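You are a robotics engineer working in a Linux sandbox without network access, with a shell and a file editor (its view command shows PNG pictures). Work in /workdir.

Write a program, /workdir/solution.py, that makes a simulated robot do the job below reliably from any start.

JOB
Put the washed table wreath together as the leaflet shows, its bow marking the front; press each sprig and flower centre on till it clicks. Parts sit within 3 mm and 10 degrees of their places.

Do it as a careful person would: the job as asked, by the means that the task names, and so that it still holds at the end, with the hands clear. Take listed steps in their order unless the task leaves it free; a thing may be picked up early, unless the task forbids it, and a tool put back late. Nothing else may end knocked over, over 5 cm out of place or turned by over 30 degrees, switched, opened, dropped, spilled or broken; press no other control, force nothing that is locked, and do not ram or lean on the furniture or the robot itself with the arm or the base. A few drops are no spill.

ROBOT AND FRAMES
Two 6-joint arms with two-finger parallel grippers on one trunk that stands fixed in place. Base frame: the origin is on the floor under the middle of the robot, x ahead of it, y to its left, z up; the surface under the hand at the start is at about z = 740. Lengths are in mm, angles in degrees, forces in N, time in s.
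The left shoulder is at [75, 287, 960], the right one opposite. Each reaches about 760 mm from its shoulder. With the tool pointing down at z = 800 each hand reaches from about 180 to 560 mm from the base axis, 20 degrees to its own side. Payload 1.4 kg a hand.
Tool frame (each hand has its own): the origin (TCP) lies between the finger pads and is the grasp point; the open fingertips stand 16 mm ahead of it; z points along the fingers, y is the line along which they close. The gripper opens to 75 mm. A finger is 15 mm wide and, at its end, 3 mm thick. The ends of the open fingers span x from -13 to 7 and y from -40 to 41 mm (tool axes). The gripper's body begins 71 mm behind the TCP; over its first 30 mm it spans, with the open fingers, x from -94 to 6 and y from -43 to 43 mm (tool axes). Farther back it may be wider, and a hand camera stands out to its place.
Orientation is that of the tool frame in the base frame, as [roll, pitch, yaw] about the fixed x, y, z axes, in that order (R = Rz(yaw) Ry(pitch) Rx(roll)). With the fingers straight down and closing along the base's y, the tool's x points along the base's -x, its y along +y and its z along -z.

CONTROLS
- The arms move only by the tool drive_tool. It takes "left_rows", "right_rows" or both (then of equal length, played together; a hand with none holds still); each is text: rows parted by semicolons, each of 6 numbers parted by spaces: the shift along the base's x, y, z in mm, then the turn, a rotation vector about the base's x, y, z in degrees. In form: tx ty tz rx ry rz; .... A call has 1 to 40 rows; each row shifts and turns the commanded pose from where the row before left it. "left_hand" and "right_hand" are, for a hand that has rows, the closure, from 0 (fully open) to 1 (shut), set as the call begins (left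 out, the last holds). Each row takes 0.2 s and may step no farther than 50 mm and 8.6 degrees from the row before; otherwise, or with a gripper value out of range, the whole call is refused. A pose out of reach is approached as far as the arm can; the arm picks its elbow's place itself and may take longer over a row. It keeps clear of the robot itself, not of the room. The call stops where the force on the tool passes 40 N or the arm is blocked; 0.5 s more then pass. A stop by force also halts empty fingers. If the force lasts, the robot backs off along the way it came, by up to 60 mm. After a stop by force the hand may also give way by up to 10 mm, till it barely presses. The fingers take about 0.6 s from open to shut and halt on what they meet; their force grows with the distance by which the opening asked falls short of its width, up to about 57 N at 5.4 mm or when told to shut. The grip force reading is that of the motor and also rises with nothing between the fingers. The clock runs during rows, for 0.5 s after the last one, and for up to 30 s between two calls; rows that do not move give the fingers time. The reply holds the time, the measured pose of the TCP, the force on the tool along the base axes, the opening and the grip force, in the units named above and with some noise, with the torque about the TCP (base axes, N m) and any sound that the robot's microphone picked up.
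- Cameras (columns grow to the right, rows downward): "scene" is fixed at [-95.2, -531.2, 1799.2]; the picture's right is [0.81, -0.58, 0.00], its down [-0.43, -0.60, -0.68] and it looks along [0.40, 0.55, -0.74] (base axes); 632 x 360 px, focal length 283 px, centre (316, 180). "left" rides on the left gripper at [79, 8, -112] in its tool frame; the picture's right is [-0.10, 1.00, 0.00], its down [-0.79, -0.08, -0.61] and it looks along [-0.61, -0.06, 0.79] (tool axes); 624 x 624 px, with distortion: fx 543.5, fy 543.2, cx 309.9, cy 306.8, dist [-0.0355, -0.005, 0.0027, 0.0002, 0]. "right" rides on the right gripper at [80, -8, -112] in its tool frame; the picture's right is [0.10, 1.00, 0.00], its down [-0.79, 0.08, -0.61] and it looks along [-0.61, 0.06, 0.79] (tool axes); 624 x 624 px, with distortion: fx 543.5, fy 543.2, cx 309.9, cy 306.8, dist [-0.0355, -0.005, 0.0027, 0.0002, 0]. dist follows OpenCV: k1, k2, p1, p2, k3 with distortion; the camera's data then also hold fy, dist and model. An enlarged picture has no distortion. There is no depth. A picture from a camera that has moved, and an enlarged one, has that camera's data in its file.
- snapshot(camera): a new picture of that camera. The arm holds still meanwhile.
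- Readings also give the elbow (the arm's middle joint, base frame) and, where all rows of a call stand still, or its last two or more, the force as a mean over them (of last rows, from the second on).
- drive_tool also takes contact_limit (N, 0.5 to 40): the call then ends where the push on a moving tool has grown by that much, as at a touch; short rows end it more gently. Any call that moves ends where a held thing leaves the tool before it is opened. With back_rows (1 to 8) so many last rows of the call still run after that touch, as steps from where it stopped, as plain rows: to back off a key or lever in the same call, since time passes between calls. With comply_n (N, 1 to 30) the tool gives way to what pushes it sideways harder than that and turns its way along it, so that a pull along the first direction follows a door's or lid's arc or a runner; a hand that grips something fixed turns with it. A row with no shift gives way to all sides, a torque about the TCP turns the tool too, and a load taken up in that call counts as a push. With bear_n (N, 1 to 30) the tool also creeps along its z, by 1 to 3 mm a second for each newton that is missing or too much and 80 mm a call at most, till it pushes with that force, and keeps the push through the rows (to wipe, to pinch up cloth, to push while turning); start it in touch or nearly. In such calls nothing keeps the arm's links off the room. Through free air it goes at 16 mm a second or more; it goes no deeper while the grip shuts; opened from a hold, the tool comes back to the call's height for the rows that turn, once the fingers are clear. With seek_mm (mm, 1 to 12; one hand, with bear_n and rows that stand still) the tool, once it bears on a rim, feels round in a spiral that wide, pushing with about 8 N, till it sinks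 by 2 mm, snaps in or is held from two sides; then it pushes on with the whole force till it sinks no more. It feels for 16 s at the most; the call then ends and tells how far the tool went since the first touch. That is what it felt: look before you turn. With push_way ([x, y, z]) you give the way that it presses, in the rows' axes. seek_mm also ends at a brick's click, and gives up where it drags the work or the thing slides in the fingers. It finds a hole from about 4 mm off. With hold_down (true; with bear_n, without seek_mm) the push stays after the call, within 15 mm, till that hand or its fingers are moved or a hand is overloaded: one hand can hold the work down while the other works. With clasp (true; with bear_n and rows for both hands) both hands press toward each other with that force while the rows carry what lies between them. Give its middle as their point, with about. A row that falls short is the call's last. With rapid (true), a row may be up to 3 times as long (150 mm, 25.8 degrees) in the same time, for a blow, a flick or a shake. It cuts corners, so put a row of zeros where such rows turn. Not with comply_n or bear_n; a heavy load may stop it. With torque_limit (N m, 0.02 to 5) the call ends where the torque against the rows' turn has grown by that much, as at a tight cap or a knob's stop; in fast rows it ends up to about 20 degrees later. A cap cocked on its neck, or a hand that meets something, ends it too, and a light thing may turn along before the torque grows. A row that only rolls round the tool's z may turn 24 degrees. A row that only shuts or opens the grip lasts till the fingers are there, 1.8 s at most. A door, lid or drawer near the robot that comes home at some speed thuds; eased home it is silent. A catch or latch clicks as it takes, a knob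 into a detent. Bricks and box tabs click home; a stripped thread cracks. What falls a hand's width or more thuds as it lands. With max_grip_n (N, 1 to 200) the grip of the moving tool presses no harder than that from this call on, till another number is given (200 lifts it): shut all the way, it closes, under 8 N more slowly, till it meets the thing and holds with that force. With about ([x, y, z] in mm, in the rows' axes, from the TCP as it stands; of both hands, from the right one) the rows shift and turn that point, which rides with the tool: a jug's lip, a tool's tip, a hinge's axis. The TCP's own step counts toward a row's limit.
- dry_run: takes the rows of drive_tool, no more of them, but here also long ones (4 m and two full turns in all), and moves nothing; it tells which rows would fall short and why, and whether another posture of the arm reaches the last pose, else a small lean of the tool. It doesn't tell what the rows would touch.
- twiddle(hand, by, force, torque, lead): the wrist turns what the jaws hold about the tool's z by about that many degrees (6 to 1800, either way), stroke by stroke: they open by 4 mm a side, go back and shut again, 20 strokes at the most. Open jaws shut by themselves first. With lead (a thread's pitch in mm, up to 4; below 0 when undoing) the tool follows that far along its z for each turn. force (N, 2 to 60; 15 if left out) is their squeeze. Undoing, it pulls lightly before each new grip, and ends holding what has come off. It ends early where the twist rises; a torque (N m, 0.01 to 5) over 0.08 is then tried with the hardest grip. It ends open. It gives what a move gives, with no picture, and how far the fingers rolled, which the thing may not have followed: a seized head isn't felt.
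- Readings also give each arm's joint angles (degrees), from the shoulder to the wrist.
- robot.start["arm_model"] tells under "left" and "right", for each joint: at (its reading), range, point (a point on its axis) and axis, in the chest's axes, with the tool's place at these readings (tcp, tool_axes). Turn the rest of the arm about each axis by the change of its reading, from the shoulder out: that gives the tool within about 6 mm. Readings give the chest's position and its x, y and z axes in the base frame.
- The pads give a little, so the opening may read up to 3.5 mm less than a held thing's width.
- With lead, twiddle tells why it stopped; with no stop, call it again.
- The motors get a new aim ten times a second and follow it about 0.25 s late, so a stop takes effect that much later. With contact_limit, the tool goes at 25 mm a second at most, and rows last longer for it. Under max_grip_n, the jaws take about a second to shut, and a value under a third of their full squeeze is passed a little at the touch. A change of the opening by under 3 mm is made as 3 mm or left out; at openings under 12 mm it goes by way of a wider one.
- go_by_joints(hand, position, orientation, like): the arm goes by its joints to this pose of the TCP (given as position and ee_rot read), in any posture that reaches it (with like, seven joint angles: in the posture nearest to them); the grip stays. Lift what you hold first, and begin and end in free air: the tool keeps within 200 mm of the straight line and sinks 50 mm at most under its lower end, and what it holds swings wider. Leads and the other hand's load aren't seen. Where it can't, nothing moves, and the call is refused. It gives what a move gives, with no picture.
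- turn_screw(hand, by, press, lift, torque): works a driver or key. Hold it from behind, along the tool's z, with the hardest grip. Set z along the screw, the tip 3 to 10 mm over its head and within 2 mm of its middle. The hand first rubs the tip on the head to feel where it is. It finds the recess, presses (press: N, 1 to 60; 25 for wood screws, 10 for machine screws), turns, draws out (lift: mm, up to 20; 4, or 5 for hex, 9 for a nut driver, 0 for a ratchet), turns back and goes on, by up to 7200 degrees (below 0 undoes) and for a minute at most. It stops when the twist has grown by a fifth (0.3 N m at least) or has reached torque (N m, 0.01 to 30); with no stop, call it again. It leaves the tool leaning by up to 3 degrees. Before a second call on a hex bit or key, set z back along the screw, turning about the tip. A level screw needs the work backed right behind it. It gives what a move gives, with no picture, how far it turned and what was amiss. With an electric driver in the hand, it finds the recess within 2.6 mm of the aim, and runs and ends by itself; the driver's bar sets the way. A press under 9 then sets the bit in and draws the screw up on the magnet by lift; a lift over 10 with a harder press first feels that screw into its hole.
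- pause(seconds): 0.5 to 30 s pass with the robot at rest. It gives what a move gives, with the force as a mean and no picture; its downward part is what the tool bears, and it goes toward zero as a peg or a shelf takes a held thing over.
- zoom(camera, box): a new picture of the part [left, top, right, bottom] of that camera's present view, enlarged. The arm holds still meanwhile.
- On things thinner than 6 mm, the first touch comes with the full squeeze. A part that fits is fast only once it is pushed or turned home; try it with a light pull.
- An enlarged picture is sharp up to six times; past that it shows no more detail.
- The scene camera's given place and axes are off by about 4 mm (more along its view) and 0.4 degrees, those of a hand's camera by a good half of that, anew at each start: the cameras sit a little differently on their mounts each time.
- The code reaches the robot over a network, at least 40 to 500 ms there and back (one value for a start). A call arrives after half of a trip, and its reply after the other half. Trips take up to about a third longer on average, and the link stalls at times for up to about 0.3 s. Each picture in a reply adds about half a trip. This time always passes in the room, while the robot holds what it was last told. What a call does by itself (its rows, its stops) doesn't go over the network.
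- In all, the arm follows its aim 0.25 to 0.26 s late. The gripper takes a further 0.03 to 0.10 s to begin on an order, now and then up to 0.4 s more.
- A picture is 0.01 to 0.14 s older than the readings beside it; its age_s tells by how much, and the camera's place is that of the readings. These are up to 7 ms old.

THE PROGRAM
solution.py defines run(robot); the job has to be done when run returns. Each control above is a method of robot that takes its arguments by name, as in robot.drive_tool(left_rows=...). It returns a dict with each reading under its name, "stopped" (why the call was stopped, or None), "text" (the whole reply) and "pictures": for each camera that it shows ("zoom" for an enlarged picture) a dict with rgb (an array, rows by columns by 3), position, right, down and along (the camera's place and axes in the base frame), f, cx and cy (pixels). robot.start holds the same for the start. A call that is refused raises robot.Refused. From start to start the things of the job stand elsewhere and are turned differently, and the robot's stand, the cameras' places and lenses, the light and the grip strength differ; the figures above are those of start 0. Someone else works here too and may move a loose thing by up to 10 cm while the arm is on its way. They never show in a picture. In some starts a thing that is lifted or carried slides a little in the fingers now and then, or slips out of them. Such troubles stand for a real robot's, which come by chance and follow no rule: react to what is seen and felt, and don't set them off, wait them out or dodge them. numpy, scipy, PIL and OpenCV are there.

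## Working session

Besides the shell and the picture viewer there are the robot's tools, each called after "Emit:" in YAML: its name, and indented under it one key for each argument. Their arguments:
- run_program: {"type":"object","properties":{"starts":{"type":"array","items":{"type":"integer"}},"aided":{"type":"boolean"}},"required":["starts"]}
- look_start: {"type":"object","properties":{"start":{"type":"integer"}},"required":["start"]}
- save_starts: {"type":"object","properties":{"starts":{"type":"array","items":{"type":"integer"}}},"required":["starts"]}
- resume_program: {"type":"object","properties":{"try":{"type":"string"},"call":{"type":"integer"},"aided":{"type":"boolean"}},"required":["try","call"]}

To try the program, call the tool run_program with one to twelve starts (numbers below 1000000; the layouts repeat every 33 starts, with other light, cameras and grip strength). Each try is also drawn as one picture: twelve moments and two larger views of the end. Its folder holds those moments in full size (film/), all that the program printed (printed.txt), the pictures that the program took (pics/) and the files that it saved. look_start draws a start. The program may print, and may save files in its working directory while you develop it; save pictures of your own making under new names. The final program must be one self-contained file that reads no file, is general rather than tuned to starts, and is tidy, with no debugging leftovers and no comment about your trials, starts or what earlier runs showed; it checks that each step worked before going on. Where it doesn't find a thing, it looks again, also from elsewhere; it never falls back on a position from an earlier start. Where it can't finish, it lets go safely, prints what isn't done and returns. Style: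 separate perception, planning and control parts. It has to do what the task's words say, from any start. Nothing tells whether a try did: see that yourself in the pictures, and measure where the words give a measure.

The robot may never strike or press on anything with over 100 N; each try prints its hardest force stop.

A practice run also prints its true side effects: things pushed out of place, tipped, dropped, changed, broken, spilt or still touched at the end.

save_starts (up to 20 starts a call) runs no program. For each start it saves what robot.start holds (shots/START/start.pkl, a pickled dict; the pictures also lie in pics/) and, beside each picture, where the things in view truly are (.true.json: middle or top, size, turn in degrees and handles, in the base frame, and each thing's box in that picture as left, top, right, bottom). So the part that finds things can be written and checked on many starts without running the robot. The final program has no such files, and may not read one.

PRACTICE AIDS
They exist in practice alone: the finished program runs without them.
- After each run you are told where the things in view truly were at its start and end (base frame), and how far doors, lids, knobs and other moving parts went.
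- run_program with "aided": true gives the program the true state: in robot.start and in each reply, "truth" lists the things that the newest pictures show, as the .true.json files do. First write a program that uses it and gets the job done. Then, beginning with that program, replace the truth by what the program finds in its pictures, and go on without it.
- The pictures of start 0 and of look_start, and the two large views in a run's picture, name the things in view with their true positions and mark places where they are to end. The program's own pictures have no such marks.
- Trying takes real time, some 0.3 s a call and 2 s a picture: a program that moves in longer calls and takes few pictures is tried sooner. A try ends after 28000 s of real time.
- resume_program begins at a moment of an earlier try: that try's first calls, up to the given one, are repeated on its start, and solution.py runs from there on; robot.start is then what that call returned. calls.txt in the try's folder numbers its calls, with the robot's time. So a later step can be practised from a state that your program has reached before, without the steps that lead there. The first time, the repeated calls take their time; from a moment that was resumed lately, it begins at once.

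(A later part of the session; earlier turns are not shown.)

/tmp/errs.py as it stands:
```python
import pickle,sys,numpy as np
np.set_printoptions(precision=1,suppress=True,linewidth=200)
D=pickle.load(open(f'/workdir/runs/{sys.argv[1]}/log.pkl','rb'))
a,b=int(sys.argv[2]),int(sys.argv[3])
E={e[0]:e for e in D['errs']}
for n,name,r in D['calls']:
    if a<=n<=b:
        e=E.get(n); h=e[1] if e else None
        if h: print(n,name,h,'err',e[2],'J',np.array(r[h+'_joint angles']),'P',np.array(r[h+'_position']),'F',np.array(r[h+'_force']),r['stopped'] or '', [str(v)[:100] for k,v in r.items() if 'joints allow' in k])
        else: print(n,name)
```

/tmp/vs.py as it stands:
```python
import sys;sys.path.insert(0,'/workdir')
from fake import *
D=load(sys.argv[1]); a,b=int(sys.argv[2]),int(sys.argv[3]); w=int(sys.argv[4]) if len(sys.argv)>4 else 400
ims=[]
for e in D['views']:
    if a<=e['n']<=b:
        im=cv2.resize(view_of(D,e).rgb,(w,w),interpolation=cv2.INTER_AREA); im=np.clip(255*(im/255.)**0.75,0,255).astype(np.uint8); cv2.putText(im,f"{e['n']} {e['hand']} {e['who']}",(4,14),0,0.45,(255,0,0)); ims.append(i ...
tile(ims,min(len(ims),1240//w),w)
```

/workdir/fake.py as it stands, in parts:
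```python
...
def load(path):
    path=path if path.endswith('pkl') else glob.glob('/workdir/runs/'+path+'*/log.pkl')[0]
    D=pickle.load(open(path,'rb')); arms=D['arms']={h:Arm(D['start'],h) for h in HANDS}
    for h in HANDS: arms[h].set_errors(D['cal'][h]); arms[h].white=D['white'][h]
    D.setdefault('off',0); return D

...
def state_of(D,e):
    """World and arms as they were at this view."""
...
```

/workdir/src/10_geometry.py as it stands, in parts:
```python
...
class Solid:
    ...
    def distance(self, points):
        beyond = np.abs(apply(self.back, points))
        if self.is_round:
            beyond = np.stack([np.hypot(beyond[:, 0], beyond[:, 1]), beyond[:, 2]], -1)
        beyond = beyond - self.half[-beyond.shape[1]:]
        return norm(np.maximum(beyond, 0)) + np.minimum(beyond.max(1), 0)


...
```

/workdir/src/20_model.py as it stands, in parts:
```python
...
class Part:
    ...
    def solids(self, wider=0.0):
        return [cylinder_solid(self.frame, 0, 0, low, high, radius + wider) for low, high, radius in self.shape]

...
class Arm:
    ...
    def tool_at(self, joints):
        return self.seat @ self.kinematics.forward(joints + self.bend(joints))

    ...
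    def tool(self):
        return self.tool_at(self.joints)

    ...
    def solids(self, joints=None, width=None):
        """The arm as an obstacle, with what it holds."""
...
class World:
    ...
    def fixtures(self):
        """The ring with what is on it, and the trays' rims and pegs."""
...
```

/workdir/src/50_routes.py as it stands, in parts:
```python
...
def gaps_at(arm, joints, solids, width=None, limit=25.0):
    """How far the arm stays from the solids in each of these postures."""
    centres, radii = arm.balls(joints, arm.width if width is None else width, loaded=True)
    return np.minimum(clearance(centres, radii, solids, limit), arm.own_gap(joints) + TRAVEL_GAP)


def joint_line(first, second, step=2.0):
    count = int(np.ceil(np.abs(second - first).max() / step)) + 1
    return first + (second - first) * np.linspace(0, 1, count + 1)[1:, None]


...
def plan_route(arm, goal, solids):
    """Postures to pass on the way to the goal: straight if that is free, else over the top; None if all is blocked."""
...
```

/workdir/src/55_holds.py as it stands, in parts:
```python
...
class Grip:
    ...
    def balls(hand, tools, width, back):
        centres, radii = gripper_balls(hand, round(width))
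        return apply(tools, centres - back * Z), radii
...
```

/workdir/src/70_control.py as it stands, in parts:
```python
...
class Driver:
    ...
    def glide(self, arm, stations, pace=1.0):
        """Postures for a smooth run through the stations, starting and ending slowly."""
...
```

View /tmp/m1.png

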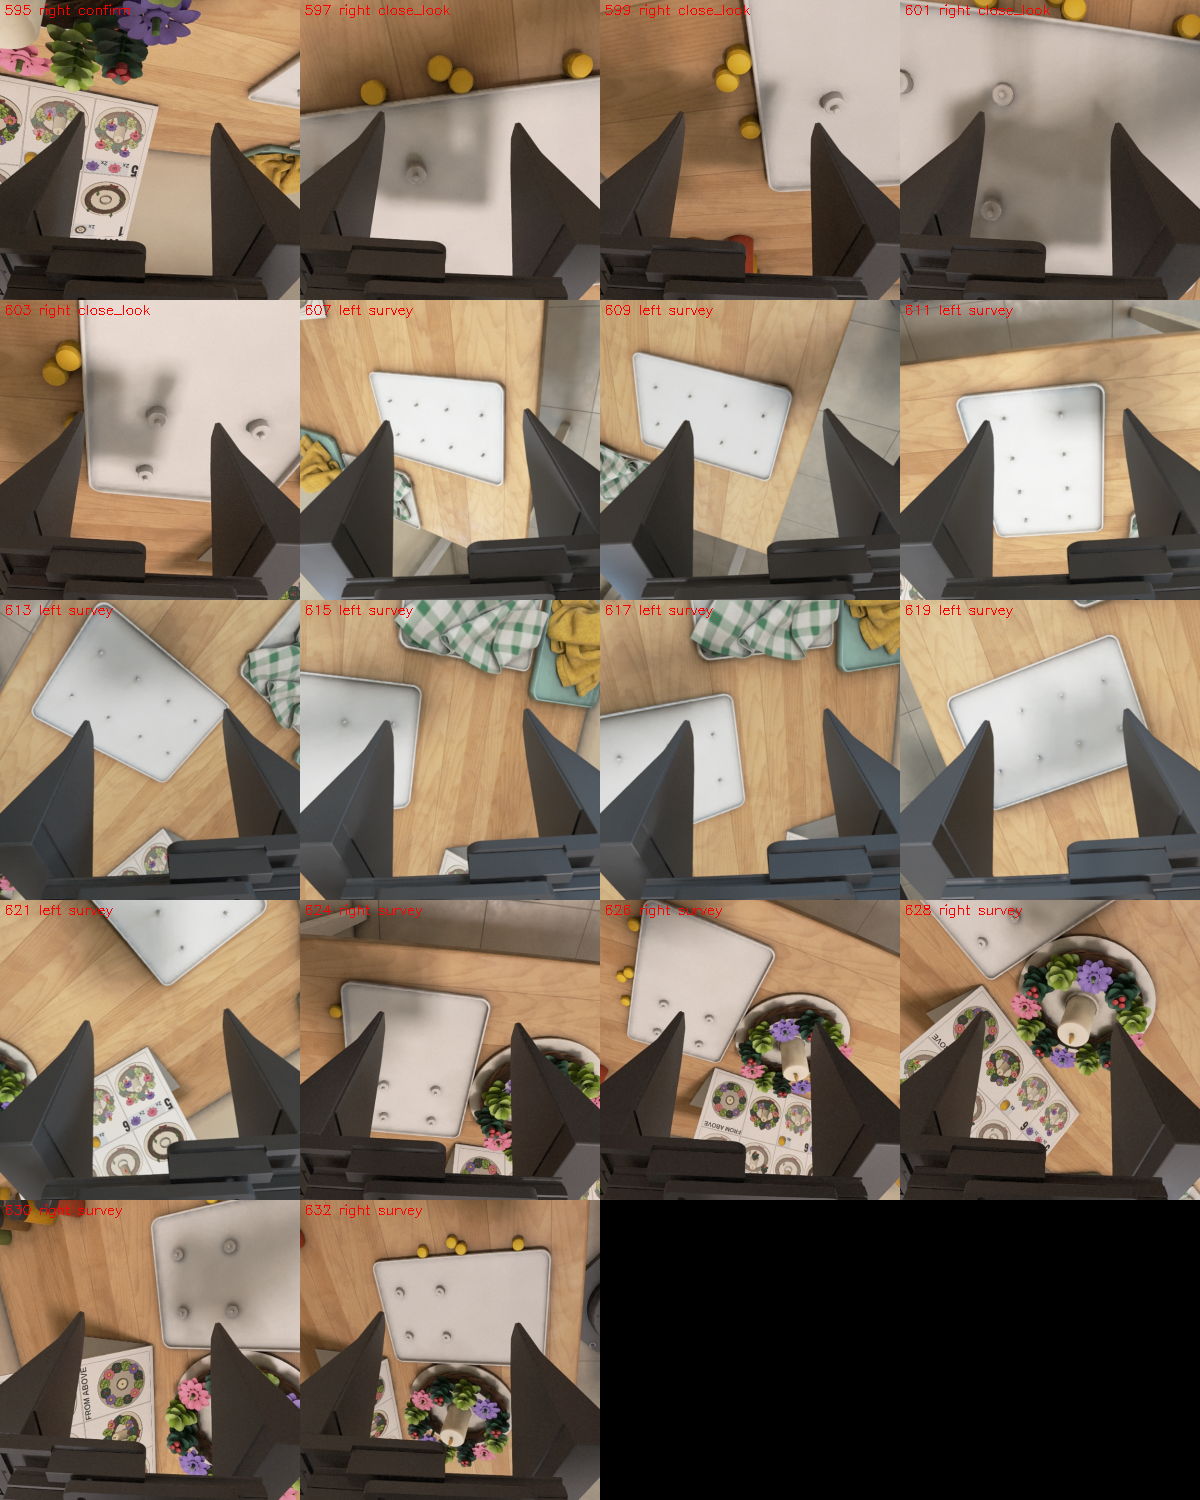

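```bash
cd /workdir && cat runs/021_start14/printed.txt | cut -c1-300 | head -20; cat > /tmp/track.py <<'E'
import sys,pickle,numpy as np
np.set_printoptions(precision=0,suppress=True,linewidth=200)
D=pickle.load(open(f'/workdir/runs/{sys.argv[1]}/log.pkl','rb'))
last={}
for e in D['views']:
    for t in e['truth'] or []:
        if any(k in t['name'] for k in sys.argv[2:]):
            c=np.array(t.get('centre',t.get('top',[0,0,0]))); k=t['name']
            if k not in last or np.abs(c-last[k][0]).max()>3: print(e['n'],e['who'],k,c,t.get('yaw',t.get('turn')),'prev seen',last.get(k,[0,0])[1])
            last[k]=(c,e['n'])
E
python3 /tmp/track.py 021_start14 ring tray rack centre; grep -n -E "REFIND|XX|!" runs/021_start14/notes.txt | head -8 | cut -c1-200
```

```text
Stopped: the right arm didn't get where it was sent.
Not done: 4 x flower centre not fitted.
cpu 98 wall 1706 views 161 calls 712 [1, 4, 4, 4, 0]
4 find_ring wreath ring [469. 104. 779.] 131.0 prev seen 0
4 find_ring flower centre [ 398. -317.  748.] 89.0 prev seen 0
4 find_ring flower centre [ 549. -356.  748.] 48.0 prev seen 4
4 find_ring flower centre [ 488. -343.  748.] -140.0 prev seen 4
4 find_ring flower centre [ 489. -395.  748.] 124.0 prev seen 4
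4 find_ring white drying tray [ 506. -202.  750.] -93.0 prev seen 0
7 sight_ring flower centre [ 398. -317.  748.] 89.0 prev seen 4
7 sight_ring flower centre [ 549. -356.  748.] 48.0 prev seen 7
7 sight_ring flower centre [ 488. -343.  748.] -140.0 prev seen 7
7 sight_ring flower centre [ 489. -395.  748.] 124.0 prev seen 7
9 sight_ring flower centre [ 398. -317.  748.] 89.0 prev seen 7
9 sight_ring flower centre [ 549. -356.  748.] 48.0 prev seen 9
9 sight_ring flower centre [ 488. -343.  748.] -140.0 prev seen 9
9 sight_ring flower centre [ 489. -395.  748.] 124.0 prev seen 9
11 sight_ring flower centre [ 398. -317.  748.] 89.0 prev seen 9
11 sight_ring flower centre [ 549. -356.  748.] 48.0 prev seen 11
11 sight_ring flower centre [ 488. -343.  748.] -140.0 prev seen 11
11 sight_ring flower centre [ 489. -395.  748.] 124.0 prev seen 11
13 sight_ring flower centre [ 398. -317.  748.] 89.0 prev seen 11
13 sight_ring flower centre [ 549. -356.  748.] 48.0 prev seen 13
13 sight_ring flower centre [ 488. -343.  748.] -140.0 prev seen 13
13 sight_ring flower centre [ 489. -395.  748.] 124.0 prev seen 13
13 sight_ring white drying tray [495. 435. 748.] -90.0 prev seen 11
15 sight_ring flower centre [ 398. -317.  748.] 89.0 prev seen 13
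15 sight_ring flower centre [ 549. -356.  748.] 48.0 prev seen 15
15 sight_ring flower centre [ 488. -343.  748.] -140.0 prev seen 15
15 sight_ring flower centre [ 489. -395.  748.] 124.0 prev seen 15
17 sight_ring flower centre [ 398. -317.  748.] 89.0 prev seen 15
17 sight_ring flower centre [ 549. -356.  748.] 48.0 prev seen 17
17 sight_ring flower centre [ 488. -343.  748.] -140.0 prev seen 17
17 sight_ring flower centre [ 489. -395.  748.] 124.0 prev seen 17
19 sight_ring flower centre [ 398. -317.  748.] 89.0 prev seen 17
19 sight_ring flower centre [ 549. -356.  748.] 48.0 prev seen 19
19 sight_ring flower centre [ 488. -343.  748.] -140.0 prev seen 19
19 sight_ring flower centre [ 489. -395.  748.] 124.0 prev seen 19
22 sight_ring flower centre [ 549. -356.  748.] 48.0 prev seen 19
22 sight_ring flower centre [ 488. -343.  748.] -140.0 prev seen 22
22 sight_ring flower centre [ 489. -395.  748.] 124.0 prev seen 22
22 sight_ring white drying tray [ 506. -202.  750.] -93.0 prev seen 13
22 sight_ring white drying tray [495. 435. 748.] -90.0 prev seen 22
24 sight_ring flower centre [ 549. -356.  748.] 48.0 prev seen 22
24 sight_ring flower centre [ 488. -343.  748.] -140.0 prev seen 24
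24 sight_ring flower centre [ 489. -395.  748.] 124.0 prev seen 24
24 sight_ring white drying tray [ 506. -202.  750.] -93.0 prev seen 22
26 sight_ring flower centre [ 549. -356.  748.] 48.0 prev seen 24
26 sight_ring flower centre [ 488. -343.  748.] -140.0 prev seen 26
26 sight_ring flower centre [ 489. -395.  748.] 124.0 prev seen 26
26 sight_ring white drying tray [495. 435. 748.] -90.0 prev seen 26
28 sight_ring flower centre [ 549. -356.  748.] 48.0 prev seen 26
28 sight_ring flower centre [ 488. -343.  748.] -140.0 prev seen 28
28 sight_ring flower centre [ 489. -395.  748.] 124.0 prev seen 28
28 sight_ring white drying tray [ 506. -202.  750.] -93.0 prev seen 26
28 sight_ring white drying tray [495. 435. 748.] -90.0 prev seen 28
30 sight_ring flower centre [ 549. -356.  748.] 48.0 prev seen 28
30 sight_ring flower centre [ 488. -343.  748.] -140.0 prev seen 30
30 sight_ring flower centre [ 489. -395.  748.] 124.0 prev seen 30
30 sight_ring white drying tray [ 506. -202.  750.] -93.0 prev seen 30
32 sight_ring flower centre [ 549. -356.  748.] 48.0 prev seen 30
32 sight_ring flower centre [ 488. -343.  748.] -140.0 prev seen 32
32 sight_ring flower centre [ 489. -395.  748.] 124.0 prev seen 32
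32 sight_ring white drying tray [495. 435. 748.] -90.0 prev seen 32
34 sight_ring flower centre [ 549. -356.  748.] 48.0 prev seen 32
34 sight_ring flower centre [ 488. -343.  748.] -140.0 prev seen 34
34 sight_ring flower centre [ 489. -395.  748.] 124.0 prev seen 34
34 sight_ring white drying tray [ 506. -202.  750.] -93.0 prev seen 34
37 survey flower centre [ 549. -356.  748.] 48.0 prev seen 34
37 survey flower centre [ 488. -343.  748.] -140.0 prev seen 37
37 survey flower centre [ 489. -395.  748.] 124.0 prev seen 37
39 survey flower centre [ 549. -356.  748.] 48.0 prev seen 37
39 survey flower centre [ 488. -343.  748.] -140.0 prev seen 39
39 survey flower centre [ 489. -395.  748.] 124.0 prev seen 39
41 survey flower centre [ 549. -356.  748.] 48.0 prev seen 39
41 survey flower centre [ 488. -343.  748.] -140.0 prev seen 41
41 survey flower centre [ 489. -395.  748.] 124.0 prev seen 41
41 survey white drying tray [495. 435. 748.] -90.0 prev seen 34
43 survey flower centre [ 549. -356.  748.] 48.0 prev seen 41
43 survey flower centre [ 488. -343.  748.] -140.0 prev seen 43
43 survey flower centre [ 489. -395.  748.] 124.0 prev seen 43
45 survey flower centre [ 549. -356.  748.] 48.0 prev seen 43
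45 survey flower centre [ 488. -343.  748.] -140.0 prev seen 45
45 survey flower centre [ 489. -395.  748.] 124.0 prev seen 45
47 survey flower centre [ 549. -356.  748.] 48.0 prev seen 45
47 survey flower centre [ 488. -343.  748.] -140.0 prev seen 47
47 survey flower centre [ 489. -395.  748.] 124.0 prev seen 47
49 survey flower centre [ 549. -356.  748.] 48.0 prev seen 47
49 survey flower centre [ 488. -343.  748.] -140.0 prev seen 49
49 survey flower centre [ 489. -395.  748.] 124.0 prev seen 49
51 survey flower centre [ 549. -356.  748.] 48.0 prev seen 49
51 survey flower centre [ 488. -343.  748.] -140.0 prev seen 51
51 survey flower centre [ 489. -395.  748.] 124.0 prev seen 51
54 survey flower centre [ 398. -317.  748.] 89.0 prev seen 51
54 survey flower centre [ 549. -356.  748.] 48.0 prev seen 54
54 survey flower centre [ 488. -343.  748.] -140.0 prev seen 54
56 survey flower centre [ 398. -317.  748.] 89.0 prev seen 54
56 survey flower centre [ 549. -356.  748.] 48.0 prev seen 56
56 survey flower centre [ 488. -343.  748.] -140.0 prev seen 56
58 survey flower centre [ 549. -356.  748.] 48.0 prev seen 56
58 survey flower centre [ 488. -343.  748.] -140.0 prev seen 58
58 survey flower centre [ 489. -395.  748.] 124.0 prev seen 58
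60 survey flower centre [ 549. -356.  748.] 48.0 prev seen 58
60 survey flower centre [ 488. -343.  748.] -140.0 prev seen 60
60 survey flower centre [ 489. -395.  748.] 124.0 prev seen 60
62 survey flower centre [ 398. -317.  748.] 89.0 prev seen 60
62 survey flower centre [ 549. -356.  748.] 48.0 prev seen 62
62 survey flower centre [ 488. -343.  748.] -140.0 prev seen 62
64 close_look wreath ring [444.  59. 779.] 129.0 prev seen 62
64 close_look flower centre [ 398. -317.  748.] 89.0 prev seen 62
64 close_look flower centre [ 549. -356.  748.] 48.0 prev seen 64
64 close_look flower centre [ 488. -343.  748.] -140.0 prev seen 64
64 close_look flower centre [ 489. -395.  748.] 124.0 prev seen 64
64 close_look white drying tray [ 506. -202.  750.] -93.0 prev seen 43
66 close_look flower centre [ 398. -317.  748.] 89.0 prev seen 64
66 close_look flower centre [ 549. -356.  748.] 48.0 prev seen 66
66 close_look flower centre [ 488. -343.  748.] -140.0 prev seen 66
66 close_look flower centre [ 489. -395.  748.] 124.0 prev seen 66
73 take_aim flower centre [ 398. -317.  748.] 89.0 prev seen 66
73 take_aim flower centre [ 549. -356.  748.] 48.0 prev seen 73
73 take_aim flower centre [ 488. -343.  748.] -140.0 prev seen 73
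73 take_aim flower centre [ 489. -395.  748.] 124.0 prev seen 73
75 take_aim flower centre [ 398. -317.  748.] 89.0 prev seen 73
75 take_aim flower centre [ 549. -356.  748.] 48.0 prev seen 75
75 take_aim flower centre [ 488. -343.  748.] -140.0 prev seen 75
77 take_aim flower centre [ 398. -317.  748.] 89.0 prev seen 75
77 take_aim flower centre [ 549. -356.  748.] 48.0 prev seen 77
77 take_aim flower centre [ 488. -343.  748.] -140.0 prev seen 77
77 take_aim flower centre [ 489. -395.  748.] 124.0 prev seen 77
80 find_ring_again flower centre [ 549. -356.  748.] 48.0 prev seen 77
80 find_ring_again flower centre [ 488. -343.  748.] -140.0 prev seen 80
80 find_ring_again flower centre [ 489. -395.  748.] 124.0 prev seen 80
80 find_ring_again white drying tray [495. 435. 748.] -90.0 prev seen 77
80 find_ring_again white drying tray [ 506. -202.  750.] -93.0 prev seen 80
82 find_ring_again flower centre [ 549. -356.  748.] 48.0 prev seen 80
82 find_ring_again flower centre [ 488. -343.  748.] -140.0 prev seen 82
82 find_ring_again flower centre [ 489. -395.  748.] 124.0 prev seen 82
82 find_ring_again white drying tray [495. 435. 748.] -90.0 prev seen 82
84 find_ring_again flower centre [ 549. -356.  748.] 48.0 prev seen 82
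84 find_ring_again flower centre [ 488. -343.  748.] -140.0 prev seen 84
84 find_ring_again flower centre [ 489. -395.  748.] 124.0 prev seen 84
84 find_ring_again white drying tray [ 506. -202.  750.] -93.0 prev seen 82
86 find_ring_again flower centre [ 549. -356.  748.] 48.0 prev seen 84
86 find_ring_again flower centre [ 488. -343.  748.] -140.0 prev seen 86
86 find_ring_again flower centre [ 489. -395.  748.] 124.0 prev seen 86
89 take_aim flower centre [ 549. -356.  748.] 48.0 prev seen 86
89 take_aim flower centre [ 488. -343.  748.] -140.0 prev seen 89
89 take_aim flower centre [ 489. -395.  748.] 124.0 prev seen 89
91 take_aim flower centre [ 549. -356.  748.] 48.0 prev seen 89
91 take_aim flower centre [ 488. -343.  748.] -140.0 prev seen 91
91 take_aim flower centre [ 489. -395.  748.] 124.0 prev seen 91
93 take_aim flower centre [ 549. -356.  748.] 48.0 prev seen 91
93 take_aim flower centre [ 488. -343.  748.] -140.0 prev seen 93
93 take_aim flower centre [ 489. -395.  748.] 124.0 prev seen 93
103 confirm flower centre [ 549. -356.  748.] 48.0 prev seen 93
103 confirm flower centre [ 488. -343.  748.] -140.0 prev seen 103
103 confirm flower centre [ 489. -395.  748.] 124.0 prev seen 103
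105 close_look flower centre [ 549. -356.  748.] 48.0 prev seen 103
105 close_look flower centre [ 488. -343.  748.] -140.0 prev seen 105
105 close_look flower centre [ 489. -395.  748.] 124.0 prev seen 105
105 close_look white drying tray [495. 435. 748.] -90.0 prev seen 84
107 close_look flower centre [ 549. -356.  748.] 48.0 prev seen 105
107 close_look flower centre [ 488. -343.  748.] -140.0 prev seen 107
107 close_look flower centre [ 489. -395.  748.] 124.0 prev seen 107
109 close_look flower centre [ 549. -356.  748.] 48.0 prev seen 107
109 close_look flower centre [ 488. -343.  748.] -140.0 prev seen 109
109 close_look flower centre [ 489. -395.  748.] 124.0 prev seen 109
117 hand_over flower centre [ 549. -356.  748.] 48.0 prev seen 109
117 hand_over flower centre [ 488. -343.  748.] -140.0 prev seen 117
117 hand_over flower centre [ 489. -395.  748.] 124.0 prev seen 117
117 hand_over white drying tray [ 506. -202.  750.] -93.0 prev seen 109
118 hand_over flower centre [ 549. -356.  748.] 48.0 prev seen 117
118 hand_over flower centre [ 488. -343.  748.] -140.0 prev seen 118
118 hand_over flower centre [ 489. -395.  748.] 124.0 prev seen 118
118 hand_over white drying tray [495. 435. 748.] -90.0 prev seen 118
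126 take_aim flower centre [ 549. -356.  748.] 48.0 prev seen 118
126 take_aim flower centre [ 488. -343.  748.] -140.0 prev seen 126
126 take_aim flower centre [ 489. -395.  748.] 124.0 prev seen 126
126 take_aim white drying tray [ 506. -202.  750.] -93.0 prev seen 118
128 take_aim flower centre [ 398. -317.  748.] 89.0 prev seen 126
128 take_aim flower centre [ 549. -356.  748.] 48.0 prev seen 128
128 take_aim flower centre [ 488. -343.  748.] -140.0 prev seen 128
137 confirm flower centre [ 398. -317.  748.] 89.0 prev seen 128
137 confirm flower centre [ 549. -356.  748.] 48.0 prev seen 137
137 confirm flower centre [ 488. -343.  748.] -140.0 prev seen 137
137 confirm flower centre [ 489. -395.  748.] 124.0 prev seen 137
141 confirm flower centre [ 398. -317.  748.] 89.0 prev seen 137
141 confirm flower centre [ 549. -356.  748.] 48.0 prev seen 141
141 confirm flower centre [ 488. -343.  748.] -140.0 prev seen 141
151 close_look flower centre [ 398. -317.  748.] 89.0 prev seen 141
151 close_look flower centre [ 549. -356.  748.] 48.0 prev seen 151
151 close_look flower centre [ 488. -343.  748.] -140.0 prev seen 151
153 close_look flower centre [ 398. -317.  748.] 89.0 prev seen 151
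153 close_look flower centre [ 549. -356.  748.] 48.0 prev seen 153
153 close_look flower centre [ 488. -343.  748.] -140.0 prev seen 153
155 close_look flower centre [ 398. -317.  748.] 89.0 prev seen 153
155 close_look flower centre [ 549. -356.  748.] 48.0 prev seen 155
155 close_look flower centre [ 488. -343.  748.] -140.0 prev seen 155
165 hand_over flower centre [ 398. -317.  748.] 89.0 prev seen 155
165 hand_over flower centre [ 549. -356.  748.] 48.0 prev seen 165
165 hand_over flower centre [ 488. -343.  748.] -140.0 prev seen 165
166 hand_over flower centre [ 398. -317.  748.] 89.0 prev seen 165
166 hand_over flower centre [ 549. -356.  748.] 48.0 prev seen 166
166 hand_over flower centre [ 488. -343.  748.] -140.0 prev seen 166
166 hand_over flower centre [ 489. -395.  748.] 124.0 prev seen 166
175 take_aim flower centre [ 398. -317.  748.] 89.0 prev seen 166
175 take_aim flower centre [ 549. -356.  748.] 48.0 prev seen 175
175 take_aim flower centre [ 488. -343.  748.] -140.0 prev seen 175
177 take_aim flower centre [ 398. -317.  748.] 89.0 prev seen 175
177 take_aim flower centre [ 549. -356.  748.] 48.0 prev seen 177
177 take_aim flower centre [ 488. -343.  748.] -140.0 prev seen 177
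177 take_aim flower centre [ 489. -395.  748.] 124.0 prev seen 177
179 take_aim flower centre [ 549. -356.  748.] 48.0 prev seen 177
179 take_aim flower centre [ 488. -343.  748.] -140.0 prev seen 179
179 take_aim flower centre [ 489. -395.  748.] 124.0 prev seen 179
179 take_aim white drying tray [495. 435. 748.] -90.0 prev seen 179
189 confirm flower centre [ 549. -356.  748.] 48.0 prev seen 179
189 confirm flower centre [ 488. -343.  748.] -140.0 prev seen 189
189 confirm flower centre [ 489. -395.  748.] 124.0 prev seen 189
189 confirm white drying tray [ 506. -202.  750.] -93.0 prev seen 179
189 confirm white drying tray [495. 435. 748.] -90.0 prev seen 189
193 confirm flower centre [ 549. -356.  748.] 48.0 prev seen 189
193 confirm flower centre [ 488. -343.  748.] -140.0 prev seen 193
193 confirm flower centre [ 489. -395.  748.] 124.0 prev seen 193
193 confirm white drying tray [ 506. -202.  750.] -93.0 prev seen 193
203 close_look flower centre [ 549. -356.  748.] 48.0 prev seen 193
203 close_look flower centre [ 488. -343.  748.] -140.0 prev seen 203
< truncated lines 228-348 >
...een 360
370 close_look flower centre [ 488. -343.  748.] -140.0 prev seen 370
370 close_look flower centre [ 489. -395.  748.] 124.0 prev seen 370
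372 close_look flower centre [ 549. -356.  748.] 48.0 prev seen 370
372 close_look flower centre [ 488. -343.  748.] -140.0 prev seen 372
372 close_look flower centre [ 489. -395.  748.] 124.0 prev seen 372
374 close_look flower centre [ 549. -356.  748.] 48.0 prev seen 372
374 close_look flower centre [ 488. -343.  748.] -140.0 prev seen 374
374 close_look flower centre [ 489. -395.  748.] 124.0 prev seen 374
381 take_aim flower centre [ 549. -356.  748.] 48.0 prev seen 374
381 take_aim flower centre [ 488. -343.  748.] -140.0 prev seen 381
381 take_aim flower centre [ 489. -395.  748.] 124.0 prev seen 381
383 take_aim flower centre [ 549. -356.  748.] 48.0 prev seen 381
383 take_aim flower centre [ 488. -343.  748.] -140.0 prev seen 383
383 take_aim flower centre [ 489. -395.  748.] 124.0 prev seen 383
383 take_aim white drying tray [ 506. -202.  750.] -93.0 prev seen 338
385 take_aim flower centre [ 549. -356.  748.] 48.0 prev seen 383
385 take_aim flower centre [ 488. -343.  748.] -140.0 prev seen 385
385 take_aim flower centre [ 489. -395.  748.] 124.0 prev seen 385
393 confirm flower centre [ 549. -356.  748.] 48.0 prev seen 385
393 confirm flower centre [ 488. -343.  748.] -140.0 prev seen 393
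393 confirm flower centre [ 489. -395.  748.] 124.0 prev seen 393
397 confirm flower centre [ 549. -356.  748.] 48.0 prev seen 393
397 confirm flower centre [ 488. -343.  748.] -140.0 prev seen 397
397 confirm flower centre [ 489. -395.  748.] 124.0 prev seen 397
407 close_look flower centre [ 549. -356.  748.] 48.0 prev seen 397
407 close_look flower centre [ 488. -343.  748.] -140.0 prev seen 407
407 close_look flower centre [ 489. -395.  748.] 124.0 prev seen 407
409 close_look flower centre [ 549. -356.  748.] 48.0 prev seen 407
409 close_look flower centre [ 488. -343.  748.] -140.0 prev seen 409
409 close_look flower centre [ 489. -395.  748.] 124.0 prev seen 409
411 close_look flower centre [ 549. -356.  748.] 48.0 prev seen 409
411 close_look flower centre [ 488. -343.  748.] -140.0 prev seen 411
411 close_look flower centre [ 489. -395.  748.] 124.0 prev seen 411
411 close_look white drying tray [494. 435. 748.] -90.0 prev seen 383
419 hand_over flower centre [ 549. -356.  748.] 48.0 prev seen 411
419 hand_over flower centre [ 488. -343.  748.] -140.0 prev seen 419
419 hand_over flower centre [ 489. -395.  748.] 124.0 prev seen 419
419 hand_over white drying tray [ 506. -202.  750.] -93.0 prev seen 411
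420 hand_over flower centre [ 549. -356.  748.] 48.0 prev seen 419
420 hand_over flower centre [ 488. -343.  748.] -140.0 prev seen 420
420 hand_over flower centre [ 489. -395.  748.] 124.0 prev seen 420
420 hand_over white drying tray [494. 435. 748.] -90.0 prev seen 420
428 take_aim flower centre [ 549. -356.  748.] 48.0 prev seen 420
428 take_aim flower centre [ 488. -343.  748.] -140.0 prev seen 428
428 take_aim flower centre [ 489. -395.  748.] 124.0 prev seen 428
428 take_aim white drying tray [ 506. -202.  750.] -93.0 prev seen 420
430 take_aim flower centre [ 549. -356.  748.] 48.0 prev seen 428
430 take_aim flower centre [ 488. -343.  748.] -140.0 prev seen 430
430 take_aim flower centre [ 489. -395.  748.] 124.0 prev seen 430
432 take_aim flower centre [ 549. -356.  748.] 48.0 prev seen 430
432 take_aim flower centre [ 488. -343.  748.] -140.0 prev seen 432
432 take_aim flower centre [ 489. -395.  748.] 124.0 prev seen 432
440 confirm flower centre [ 549. -356.  748.] 48.0 prev seen 432
440 confirm flower centre [ 488. -343.  748.] -140.0 prev seen 440
440 confirm flower centre [ 489. -395.  748.] 124.0 prev seen 440
444 confirm flower centre [ 549. -356.  748.] 48.0 prev seen 440
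444 confirm flower centre [ 488. -343.  748.] -140.0 prev seen 444
444 confirm flower centre [ 489. -395.  748.] 124.0 prev seen 444
454 close_look flower centre [ 549. -356.  748.] 48.0 prev seen 444
454 close_look flower centre [ 488. -343.  748.] -140.0 prev seen 454
454 close_look flower centre [ 489. -395.  748.] 124.0 prev seen 454
454 close_look white drying tray [494. 435. 748.] -90.0 prev seen 444
454 close_look white drying tray [ 506. -202.  750.] -93.0 prev seen 454
456 close_look flower centre [ 549. -356.  748.] 48.0 prev seen 454
456 close_look flower centre [ 488. -343.  748.] -140.0 prev seen 456
456 close_look flower centre [ 489. -395.  748.] 124.0 prev seen 456
456 close_look white drying tray [494. 435. 748.] -90.0 prev seen 454
456 close_look white drying tray [ 506. -202.  750.] -93.0 prev seen 456
458 close_look flower centre [ 549. -356.  748.] 48.0 prev seen 456
458 close_look flower centre [ 488. -343.  748.] -140.0 prev seen 458
458 close_look flower centre [ 489. -395.  748.] 124.0 prev seen 458
458 close_look white drying tray [494. 435. 748.] -90.0 prev seen 456
458 close_look white drying tray [ 506. -202.  750.] -93.0 prev seen 458
467 hand_over flower centre [ 549. -356.  748.] 48.0 prev seen 458
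467 hand_over flower centre [ 488. -343.  748.] -140.0 prev seen 467
467 hand_over flower centre [ 489. -395.  748.] 124.0 prev seen 467
468 hand_over flower centre [ 549. -356.  748.] 48.0 prev seen 467
468 hand_over flower centre [ 488. -343.  748.] -140.0 prev seen 468
468 hand_over flower centre [ 489. -395.  748.] 124.0 prev seen 468
477 take_aim flower centre [ 549. -356.  748.] 48.0 prev seen 468
477 take_aim flower centre [ 488. -343.  748.] -140.0 prev seen 477
477 take_aim flower centre [ 489. -395.  748.] 124.0 prev seen 477
477 take_aim white drying tray [494. 435. 748.] -90.0 prev seen 468
479 take_aim flower centre [ 549. -356.  748.] 48.0 prev seen 477
479 take_aim flower centre [ 488. -343.  748.] -140.0 prev seen 479
479 take_aim flower centre [ 489. -395.  748.] 124.0 prev seen 479
489 confirm flower centre [ 549. -356.  748.] 48.0 prev seen 479
489 confirm flower centre [ 488. -343.  748.] -140.0 prev seen 489
489 confirm flower centre [ 489. -395.  748.] 124.0 prev seen 489
493 confirm flower centre [ 549. -356.  748.] 48.0 prev seen 489
493 confirm flower centre [ 488. -343.  748.] -140.0 prev seen 493
493 confirm flower centre [ 489. -395.  748.] 124.0 prev seen 493
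503 close_look flower centre [ 549. -356.  748.] 48.0 prev seen 493
503 close_look flower centre [ 488. -343.  748.] -140.0 prev seen 503
503 close_look flower centre [ 489. -395.  748.] 124.0 prev seen 503
505 close_look flower centre [ 549. -356.  748.] 48.0 prev seen 503
505 close_look flower centre [ 488. -343.  748.] -140.0 prev seen 505
505 close_look flower centre [ 489. -395.  748.] 124.0 prev seen 505
512 take_aim flower centre [ 549. -356.  748.] 48.0 prev seen 505
512 take_aim flower centre [ 488. -343.  748.] -140.0 prev seen 512
512 take_aim flower centre [ 489. -395.  748.] 124.0 prev seen 512
512 take_aim white drying tray [ 506. -202.  750.] -93.0 prev seen 493
514 take_aim flower centre [ 549. -356.  748.] 48.0 prev seen 512
514 take_aim flower centre [ 488. -343.  748.] -140.0 prev seen 514
514 take_aim flower centre [ 489. -395.  748.] 124.0 prev seen 514
516 take_aim flower centre [ 549. -356.  748.] 48.0 prev seen 514
516 take_aim flower centre [ 488. -343.  748.] -140.0 prev seen 516
516 take_aim flower centre [ 489. -395.  748.] 124.0 prev seen 516
526 confirm flower centre [ 549. -356.  748.] 48.0 prev seen 516
526 confirm flower centre [ 488. -343.  748.] -140.0 prev seen 526
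526 confirm flower centre [ 489. -395.  748.] 124.0 prev seen 526
528 close_look flower centre [ 549. -356.  748.] 48.0 prev seen 526
528 close_look flower centre [ 488. -343.  748.] -140.0 prev seen 528
528 close_look flower centre [ 489. -395.  748.] 124.0 prev seen 528
530 close_look flower centre [ 549. -356.  748.] 48.0 prev seen 528
530 close_look flower centre [ 488. -343.  748.] -140.0 prev seen 530
530 close_look flower centre [ 489. -395.  748.] 124.0 prev seen 530
537 take_aim flower centre [ 549. -356.  748.] 48.0 prev seen 530
537 take_aim flower centre [ 488. -343.  748.] -140.0 prev seen 537
537 take_aim flower centre [ 489. -395.  748.] 124.0 prev seen 537
539 take_aim flower centre [ 549. -356.  748.] 48.0 prev seen 537
539 take_aim flower centre [ 488. -343.  748.] -140.0 prev seen 539
539 take_aim flower centre [ 489. -395.  748.] 124.0 prev seen 539
547 confirm flower centre [ 549. -356.  748.] 48.0 prev seen 539
547 confirm flower centre [ 488. -343.  748.] -140.0 prev seen 547
547 confirm flower centre [ 489. -395.  748.] 124.0 prev seen 547
549 close_look flower centre [ 549. -356.  748.] 48.0 prev seen 547
549 close_look flower centre [ 488. -343.  748.] -140.0 prev seen 549
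549 close_look flower centre [ 489. -395.  748.] 124.0 prev seen 549
551 close_look flower centre [ 549. -356.  748.] 48.0 prev seen 549
551 close_look flower centre [ 488. -343.  748.] -140.0 prev seen 551
551 close_look flower centre [ 489. -395.  748.] 124.0 prev seen 551
558 take_aim flower centre [ 549. -356.  748.] 48.0 prev seen 551
558 take_aim flower centre [ 488. -343.  748.] -140.0 prev seen 558
558 take_aim flower centre [ 489. -395.  748.] 124.0 prev seen 558
560 take_aim flower centre [ 549. -356.  748.] 48.0 prev seen 558
560 take_aim flower centre [ 488. -343.  748.] -140.0 prev seen 560
560 take_aim flower centre [ 489. -395.  748.] 124.0 prev seen 560
562 take_aim flower centre [ 549. -356.  748.] 48.0 prev seen 560
562 take_aim flower centre [ 488. -343.  748.] -140.0 prev seen 562
562 take_aim flower centre [ 489. -395.  748.] 124.0 prev seen 562
572 confirm flower centre [ 549. -356.  748.] 48.0 prev seen 562
572 confirm flower centre [ 488. -343.  748.] -140.0 prev seen 572
572 confirm flower centre [ 489. -395.  748.] 124.0 prev seen 572
574 close_look flower centre [ 549. -356.  748.] 48.0 prev seen 572
574 close_look flower centre [ 488. -343.  748.] -140.0 prev seen 574
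574 close_look flower centre [ 489. -395.  748.] 124.0 prev seen 574
576 close_look flower centre [ 549. -356.  748.] 48.0 prev seen 574
576 close_look flower centre [ 488. -343.  748.] -140.0 prev seen 576
576 close_look flower centre [ 489. -395.  748.] 124.0 prev seen 576
584 take_aim flower centre [ 549. -356.  748.] 48.0 prev seen 576
584 take_aim flower centre [ 488. -343.  748.] -140.0 prev seen 584
584 take_aim flower centre [ 489. -395.  748.] 124.0 prev seen 584
584 take_aim white drying tray [494. 435. 748.] -90.0 prev seen 576
586 take_aim flower centre [ 549. -356.  748.] 48.0 prev seen 584
586 take_aim flower centre [ 488. -343.  748.] -140.0 prev seen 586
586 take_aim flower centre [ 489. -395.  748.] 124.0 prev seen 586
595 confirm flower centre [ 549. -356.  748.] 48.0 prev seen 586
595 confirm flower centre [ 488. -343.  748.] -140.0 prev seen 595
595 confirm flower centre [ 489. -395.  748.] 124.0 prev seen 595
597 close_look wreath ring [530. -64. 779.] 83.0 prev seen 595
597 close_look flower centre [ 392. -398.  748.] 75.0 prev seen 595
597 close_look flower centre [ 545. -405.  748.] 54.0 prev seen 597
597 close_look flower centre [ 480. -402.  748.] -149.0 prev seen 597
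599 close_look flower centre [ 545. -405.  748.] 54.0 prev seen 597
599 close_look flower centre [ 480. -402.  748.] -149.0 prev seen 599
599 close_look flower centre [ 493. -413.  748.] 148.0 prev seen 599
601 close_look flower centre [ 392. -398.  748.] 75.0 prev seen 599
601 close_look flower centre [ 545. -405.  748.] 54.0 prev seen 601
601 close_look flower centre [ 480. -402.  748.] -149.0 prev seen 601
603 close_look flower centre [ 545. -405.  748.] 54.0 prev seen 601
603 close_look flower centre [ 480. -402.  748.] -149.0 prev seen 603
603 close_look flower centre [ 493. -413.  748.] 148.0 prev seen 603
607 survey flower centre [ 545. -405.  748.] 54.0 prev seen 603
607 survey flower centre [ 480. -402.  748.] -149.0 prev seen 607
607 survey flower centre [ 493. -413.  748.] 148.0 prev seen 607
609 survey flower centre [ 545. -405.  748.] 54.0 prev seen 607
609 survey flower centre [ 480. -402.  748.] -149.0 prev seen 609
609 survey flower centre [ 493. -413.  748.] 148.0 prev seen 609
611 survey flower centre [ 545. -405.  748.] 54.0 prev seen 609
611 survey flower centre [ 480. -402.  748.] -149.0 prev seen 611
611 survey flower centre [ 493. -413.  748.] 148.0 prev seen 611
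613 survey flower centre [ 545. -405.  748.] 54.0 prev seen 611
613 survey flower centre [ 480. -402.  748.] -149.0 prev seen 613
613 survey flower centre [ 493. -413.  748.] 148.0 prev seen 613
615 survey flower centre [ 545. -405.  748.] 54.0 prev seen 613
615 survey flower centre [ 480. -402.  748.] -149.0 prev seen 615
615 survey flower centre [ 493. -413.  748.] 148.0 prev seen 615
617 survey flower centre [ 545. -405.  748.] 54.0 prev seen 615
617 survey flower centre [ 480. -402.  748.] -149.0 prev seen 617
617 survey flower centre [ 493. -413.  748.] 148.0 prev seen 617
619 survey flower centre [ 545. -405.  748.] 54.0 prev seen 617
619 survey flower centre [ 480. -402.  748.] -149.0 prev seen 619
619 survey flower centre [ 493. -413.  748.] 148.0 prev seen 619
621 survey flower centre [ 545. -405.  748.] 54.0 prev seen 619
621 survey flower centre [ 480. -402.  748.] -149.0 prev seen 621
621 survey flower centre [ 493. -413.  748.] 148.0 prev seen 621
624 survey flower centre [ 392. -398.  748.] 75.0 prev seen 621
624 survey flower centre [ 545. -405.  748.] 54.0 prev seen 624
624 survey flower centre [ 480. -402.  748.] -149.0 prev seen 624
626 survey flower centre [ 392. -398.  748.] 75.0 prev seen 624
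626 survey flower centre [ 545. -405.  748.] 54.0 prev seen 626
626 survey flower centre [ 480. -402.  748.] -149.0 prev seen 626
628 survey flower centre [ 545. -405.  748.] 54.0 prev seen 626
628 survey flower centre [ 480. -402.  748.] -149.0 prev seen 628
628 survey flower centre [ 493. -413.  748.] 148.0 prev seen 628
630 survey flower centre [ 545. -405.  748.] 54.0 prev seen 628
630 survey flower centre [ 480. -402.  748.] -149.0 prev seen 630
630 survey flower centre [ 493. -413.  748.] 148.0 prev seen 630
632 survey flower centre [ 392. -398.  748.] 75.0 prev seen 630
632 survey flower centre [ 545. -405.  748.] 54.0 prev seen 632
632 survey flower centre [ 480. -402.  748.] -149.0 prev seen 632
7:REFIND 86 [-25.  -45.7] -1.6
85:      ! call 480 ['take_aim', 'try_to_go'] {'left hand out of reach, approached as far as the arm can': 'row 10 (row 10: the arm would meet the other arm; short by 8.0 mm and 4.0 degrees)'}
117:   XX 603 close_look Moved a centre part is no longer where it was seen
120:   XX 634 close_look NoWay the right arm didn't get where it was sent
121:   XX 637 survey NoWay the right arm didn't get where it was sent
122:   XX 640 survey NoWay the right arm didn't get where it was sent
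123:   XX 643 survey NoWay the right arm didn't get where it was sent
124:   XX 646 survey NoWay the right arm didn't get where it was sent
```

View /workdir/runs/021_start14/film.png

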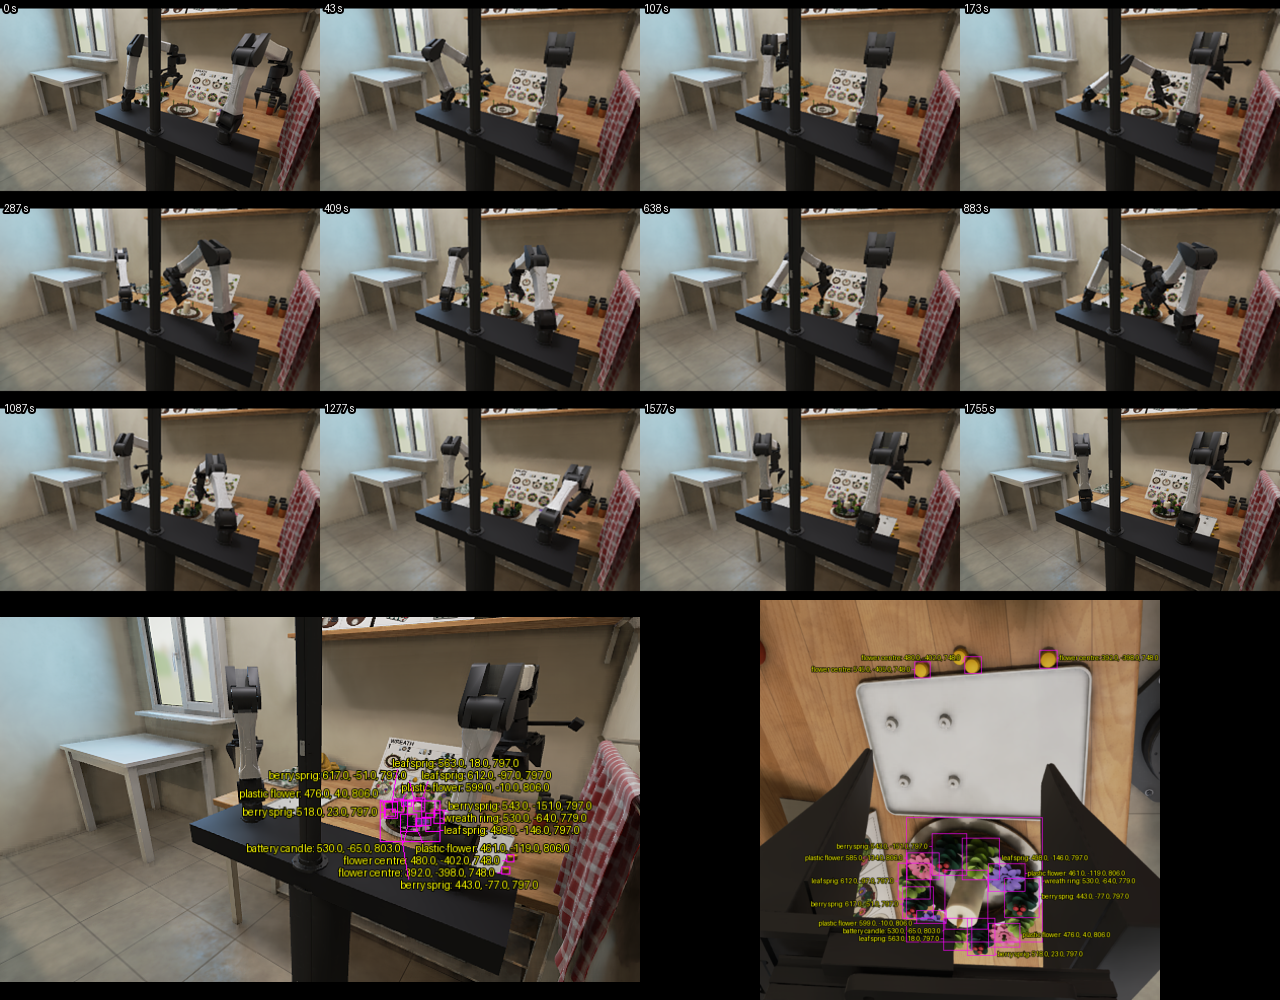

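```bash
cd /workdir && python3 /tmp/errs.py 021_start14 586 597 | cut -c1-200; grep -E "^ *59[4-7]" runs/021_start14/calls.txt | cut -c1-900; cat > /tmp/a.py <<'E'
import sys;sys.path.insert(0,'/workdir')
from fake import *
D=load('021_start14')
e=[e for e in D['views'] if e['n']==595][0]; e2=[e for e in D['views'] if e['n']==597][0]
W,_=state_of(D,e); a=D['arms']['right']; print(W.ring[:2,3], a.width, a.tool[:3,3], a.tool[:3,2])
sol=W.fixtures()
print('gap start',gaps_at(a,a.joints[None],sol), 'goal', gaps_at(a,e2['joints'][None],sol))
print(gaps_at(a,joint_line(a.joints,e2['joints']),sol))
print(plan_route(a,e2['joints'],W.solids()))
print([ (t['name'],t['centre']) for t in e['truth'] if 'centre' in t and t['name'] in('wreath ring','battery candle','plastic flower')])
E
python3 /tmp/a.py
```

```text
586 zoom
587 drive_tool right err [-0.2  0.1  0.2 -0.4 -0.1  0.3] J [ 55.1  59.3   0.   49.3  39.2 117.2  37.3] P [442.2 157.  856.9] F [3.  5.2 0.6]  ['[80.0, -30.0]']
588 drive_tool right err [-0.2  0.2  0.  -0.2 -0.2  0.1] J [ 54.2  57.4   0.   54.3  34.5 113.8  36.5] P [443.  156.7 850.6] F [1.6 2.4 0.5]  ['[80.0, -50.0]']
589 drive_tool right err [ 0.   0.3 -0.6  0.4  0.3  0.3] J [ 54.   57.3   0.   55.1  33.8 113.4  36.4] P [443.6 155.9 848.9] F [-4.1 -4.8  1. ]  ['[80.0, -50.0]']
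590 drive_tool right err [-0.  -0.3  0.4 -0.  -0.1 -0.2] J [ 55.   60.2   0.   51.2  36.2 117.2  37.8] P [444.1 157.8 840.7] F [-5.3 -8.7 -1.1]  ['[80.0, -40.0]']
591 drive_tool right err [-0.1  0.1 -0.6  0.5 -0.3 -0.3] J [ 55.   60.6   0.   52.9  34.  117.4  38.1] P [443.9 157.6 830.5] F [ -5.6 -10.2   1. ]  ['[80.0, -40.0]']
592 drive_tool
593 drive_tool right err [-0.  -0.1 -0.2  0.2 -0.3 -0.3] J [ 54.9  59.3   0.   40.7  47.6 117.4  38. ] P [444.9 156.7 895.1] F [-6.2 -9.4 -1.8]  ['[80.0, -20.0]']
594 drive_tool
595 snapshot
596 drive_tool right err [ 0.1 -0.1 -0.3  0.1 -0.   0.3] J [  1.6  50.1   0.   75.9  57.1 107.8 -73.7] P [ 494.4 -379.   815.8] F [-0.2  0.8 -0.7]  ['[200.0, -40.0]']
597 snapshot
594 1432.0 s drive_tool
595 1432.3 s snapshot
596 1438.3 s drive_tool
597 1438.6 s snapshot
[440.9  60.6] 74.5 [446.7 148.1 887.7] [ 0.6  0.1 -0.8]
gap start [25.] goal [25.]
[25.  25.  25.  25.  25.  24.7 22.6 23.2 25.  22.4 20.2 19.8 21.1 17.9  7.4  0.9 -0.9 -2.6 -0.   7.9 12.4 17.2 22.9 25.  25.  25.  25.  25.  25.  25.  25.  25.  25.  25.  25.  25.  25.  25.  25.
 25.  25.  25.  25.  25.  25.  25.  25.  25.  25.  25.  25.  25.  25.  25.  25.  25.  25. ]
[array([ 54.8,  51.3,  40.3,  47.9, 117.4,  38. ]), array([  1.7,  50.3,  75.6,  57.1, 107.9, -73.6])]
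[('wreath ring', [444.0, 59.0, 779.0]), ('plastic flower', [453.0, 146.0, 806.0]), ('plastic flower', [531.0, 50.0, 806.0]), ('plastic flower', [434.0, -29.0, 806.0]), ('plastic flower', [357.0, 68.0, 806.0]), ('battery candle', [443.0, 58.0, 803.0])]
```

```bash
cd /workdir && cat >> /tmp/a.py <<'E'
r=plan_route(a,e2['joints'],W.solids())
class R: start=D['start']
dr=Driver(R,list(D['arms'].values()),W)
p=dr.glide(a,r)
for j in p[:14]:
    c,rad=a.balls(j,75); d=np.array([s.distance(c)-rad for s in sol]); k=np.unravel_index(d.argmin(),d.shape)
    print(j,a.tool_at(j)[:3,3],round(d.min(),1),'solid',k[0],'ball',k[1],c[k[1]],rad[k[1]])
print(len(c))
E
python3 /tmp/a.py | tail -15; python3 /tmp/vs.py 021_start14 584 595 400
```

```text
[ 54.8  58.2  40.3  47.9 117.4  38. ] [447.3 149.2 898.6] 50.3 solid 0 ball 6 [457.9 111.6 883.1] 1.5
[ 54.8  56.   40.3  47.9 117.4  38. ] [448.3 150.8 920.4] 68.7 solid 1 ball 6 [459.2 113.7 904. ] 1.5
[ 54.8  52.8  40.3  47.9 117.4  38. ] [448.8 151.9 951.7] 92.7 solid 1 ball 6 [460.3 115.5 934.1] 1.5
[ 53.5  51.2  41.1  48.2 117.2  35.4] [456.6 139.4 961.5] 97.8 solid 1 ball 6 [468.7 102.8 944.7] 1.5
[ 51.   51.2  42.8  48.6 116.8  30.1] [471.2 113.9 950.7] 88.8 solid 1 ball 6 [484.2  76.3 937. ] 1.5
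[ 48.5  51.1  44.5  49.  116.3  24.8] [484.6  87.5 940.5] 89.4 solid 1 ball 6 [498.5  49.3 929.6] 1.5
[ 45.9  51.1  46.2  49.5 115.8  19.4] [496.7  60.3 930.7] 75.9 solid 1 ball 7 [491.1  95.9 909. ] 1.5
[ 43.3  51.   47.9  49.9 115.4  13.9] [507.5  32.4 921.4] 65.2 solid 0 ball 7 [500.   65.9 897.2] 1.5
[ 40.7  51.   49.7  50.4 114.9   8.4] [516.9   3.9 912.5] 57.6 solid 9 ball 7 [507.3  35.2 886.2] 1.5
[ 38.   50.9  51.4  50.8 114.4   2.8] [524.8 -25.2 904. ] 46.4 solid 9 ball 7 [512.9   3.7 875.9] 1.5
[ 35.3  50.9  53.2  51.3 113.9  -2.9] [531.3 -54.8 895.9] 42.8 solid 9 ball 7 [517.  -28.3 866.6] 1.5
[ 32.6  50.8  55.1  51.8 113.4  -8.7] [536.2 -84.7 888.1] 51.0 solid 15 ball 7 [519.4 -60.8 857.9] 1.5
[ 29.8  50.8  56.9  52.3 112.9 -14.7] [ 539.7 -114.9  880.5] 68.2 solid 15 ball 95 [500.4 -73.6 892.2] 9.0
[ 26.9  50.7  58.8  52.8 112.4 -20.6] [ 541.5 -145.1  873.2] 75.3 solid 15 ball 101 [519.7 -73.7 898.7] 13.0
148
```

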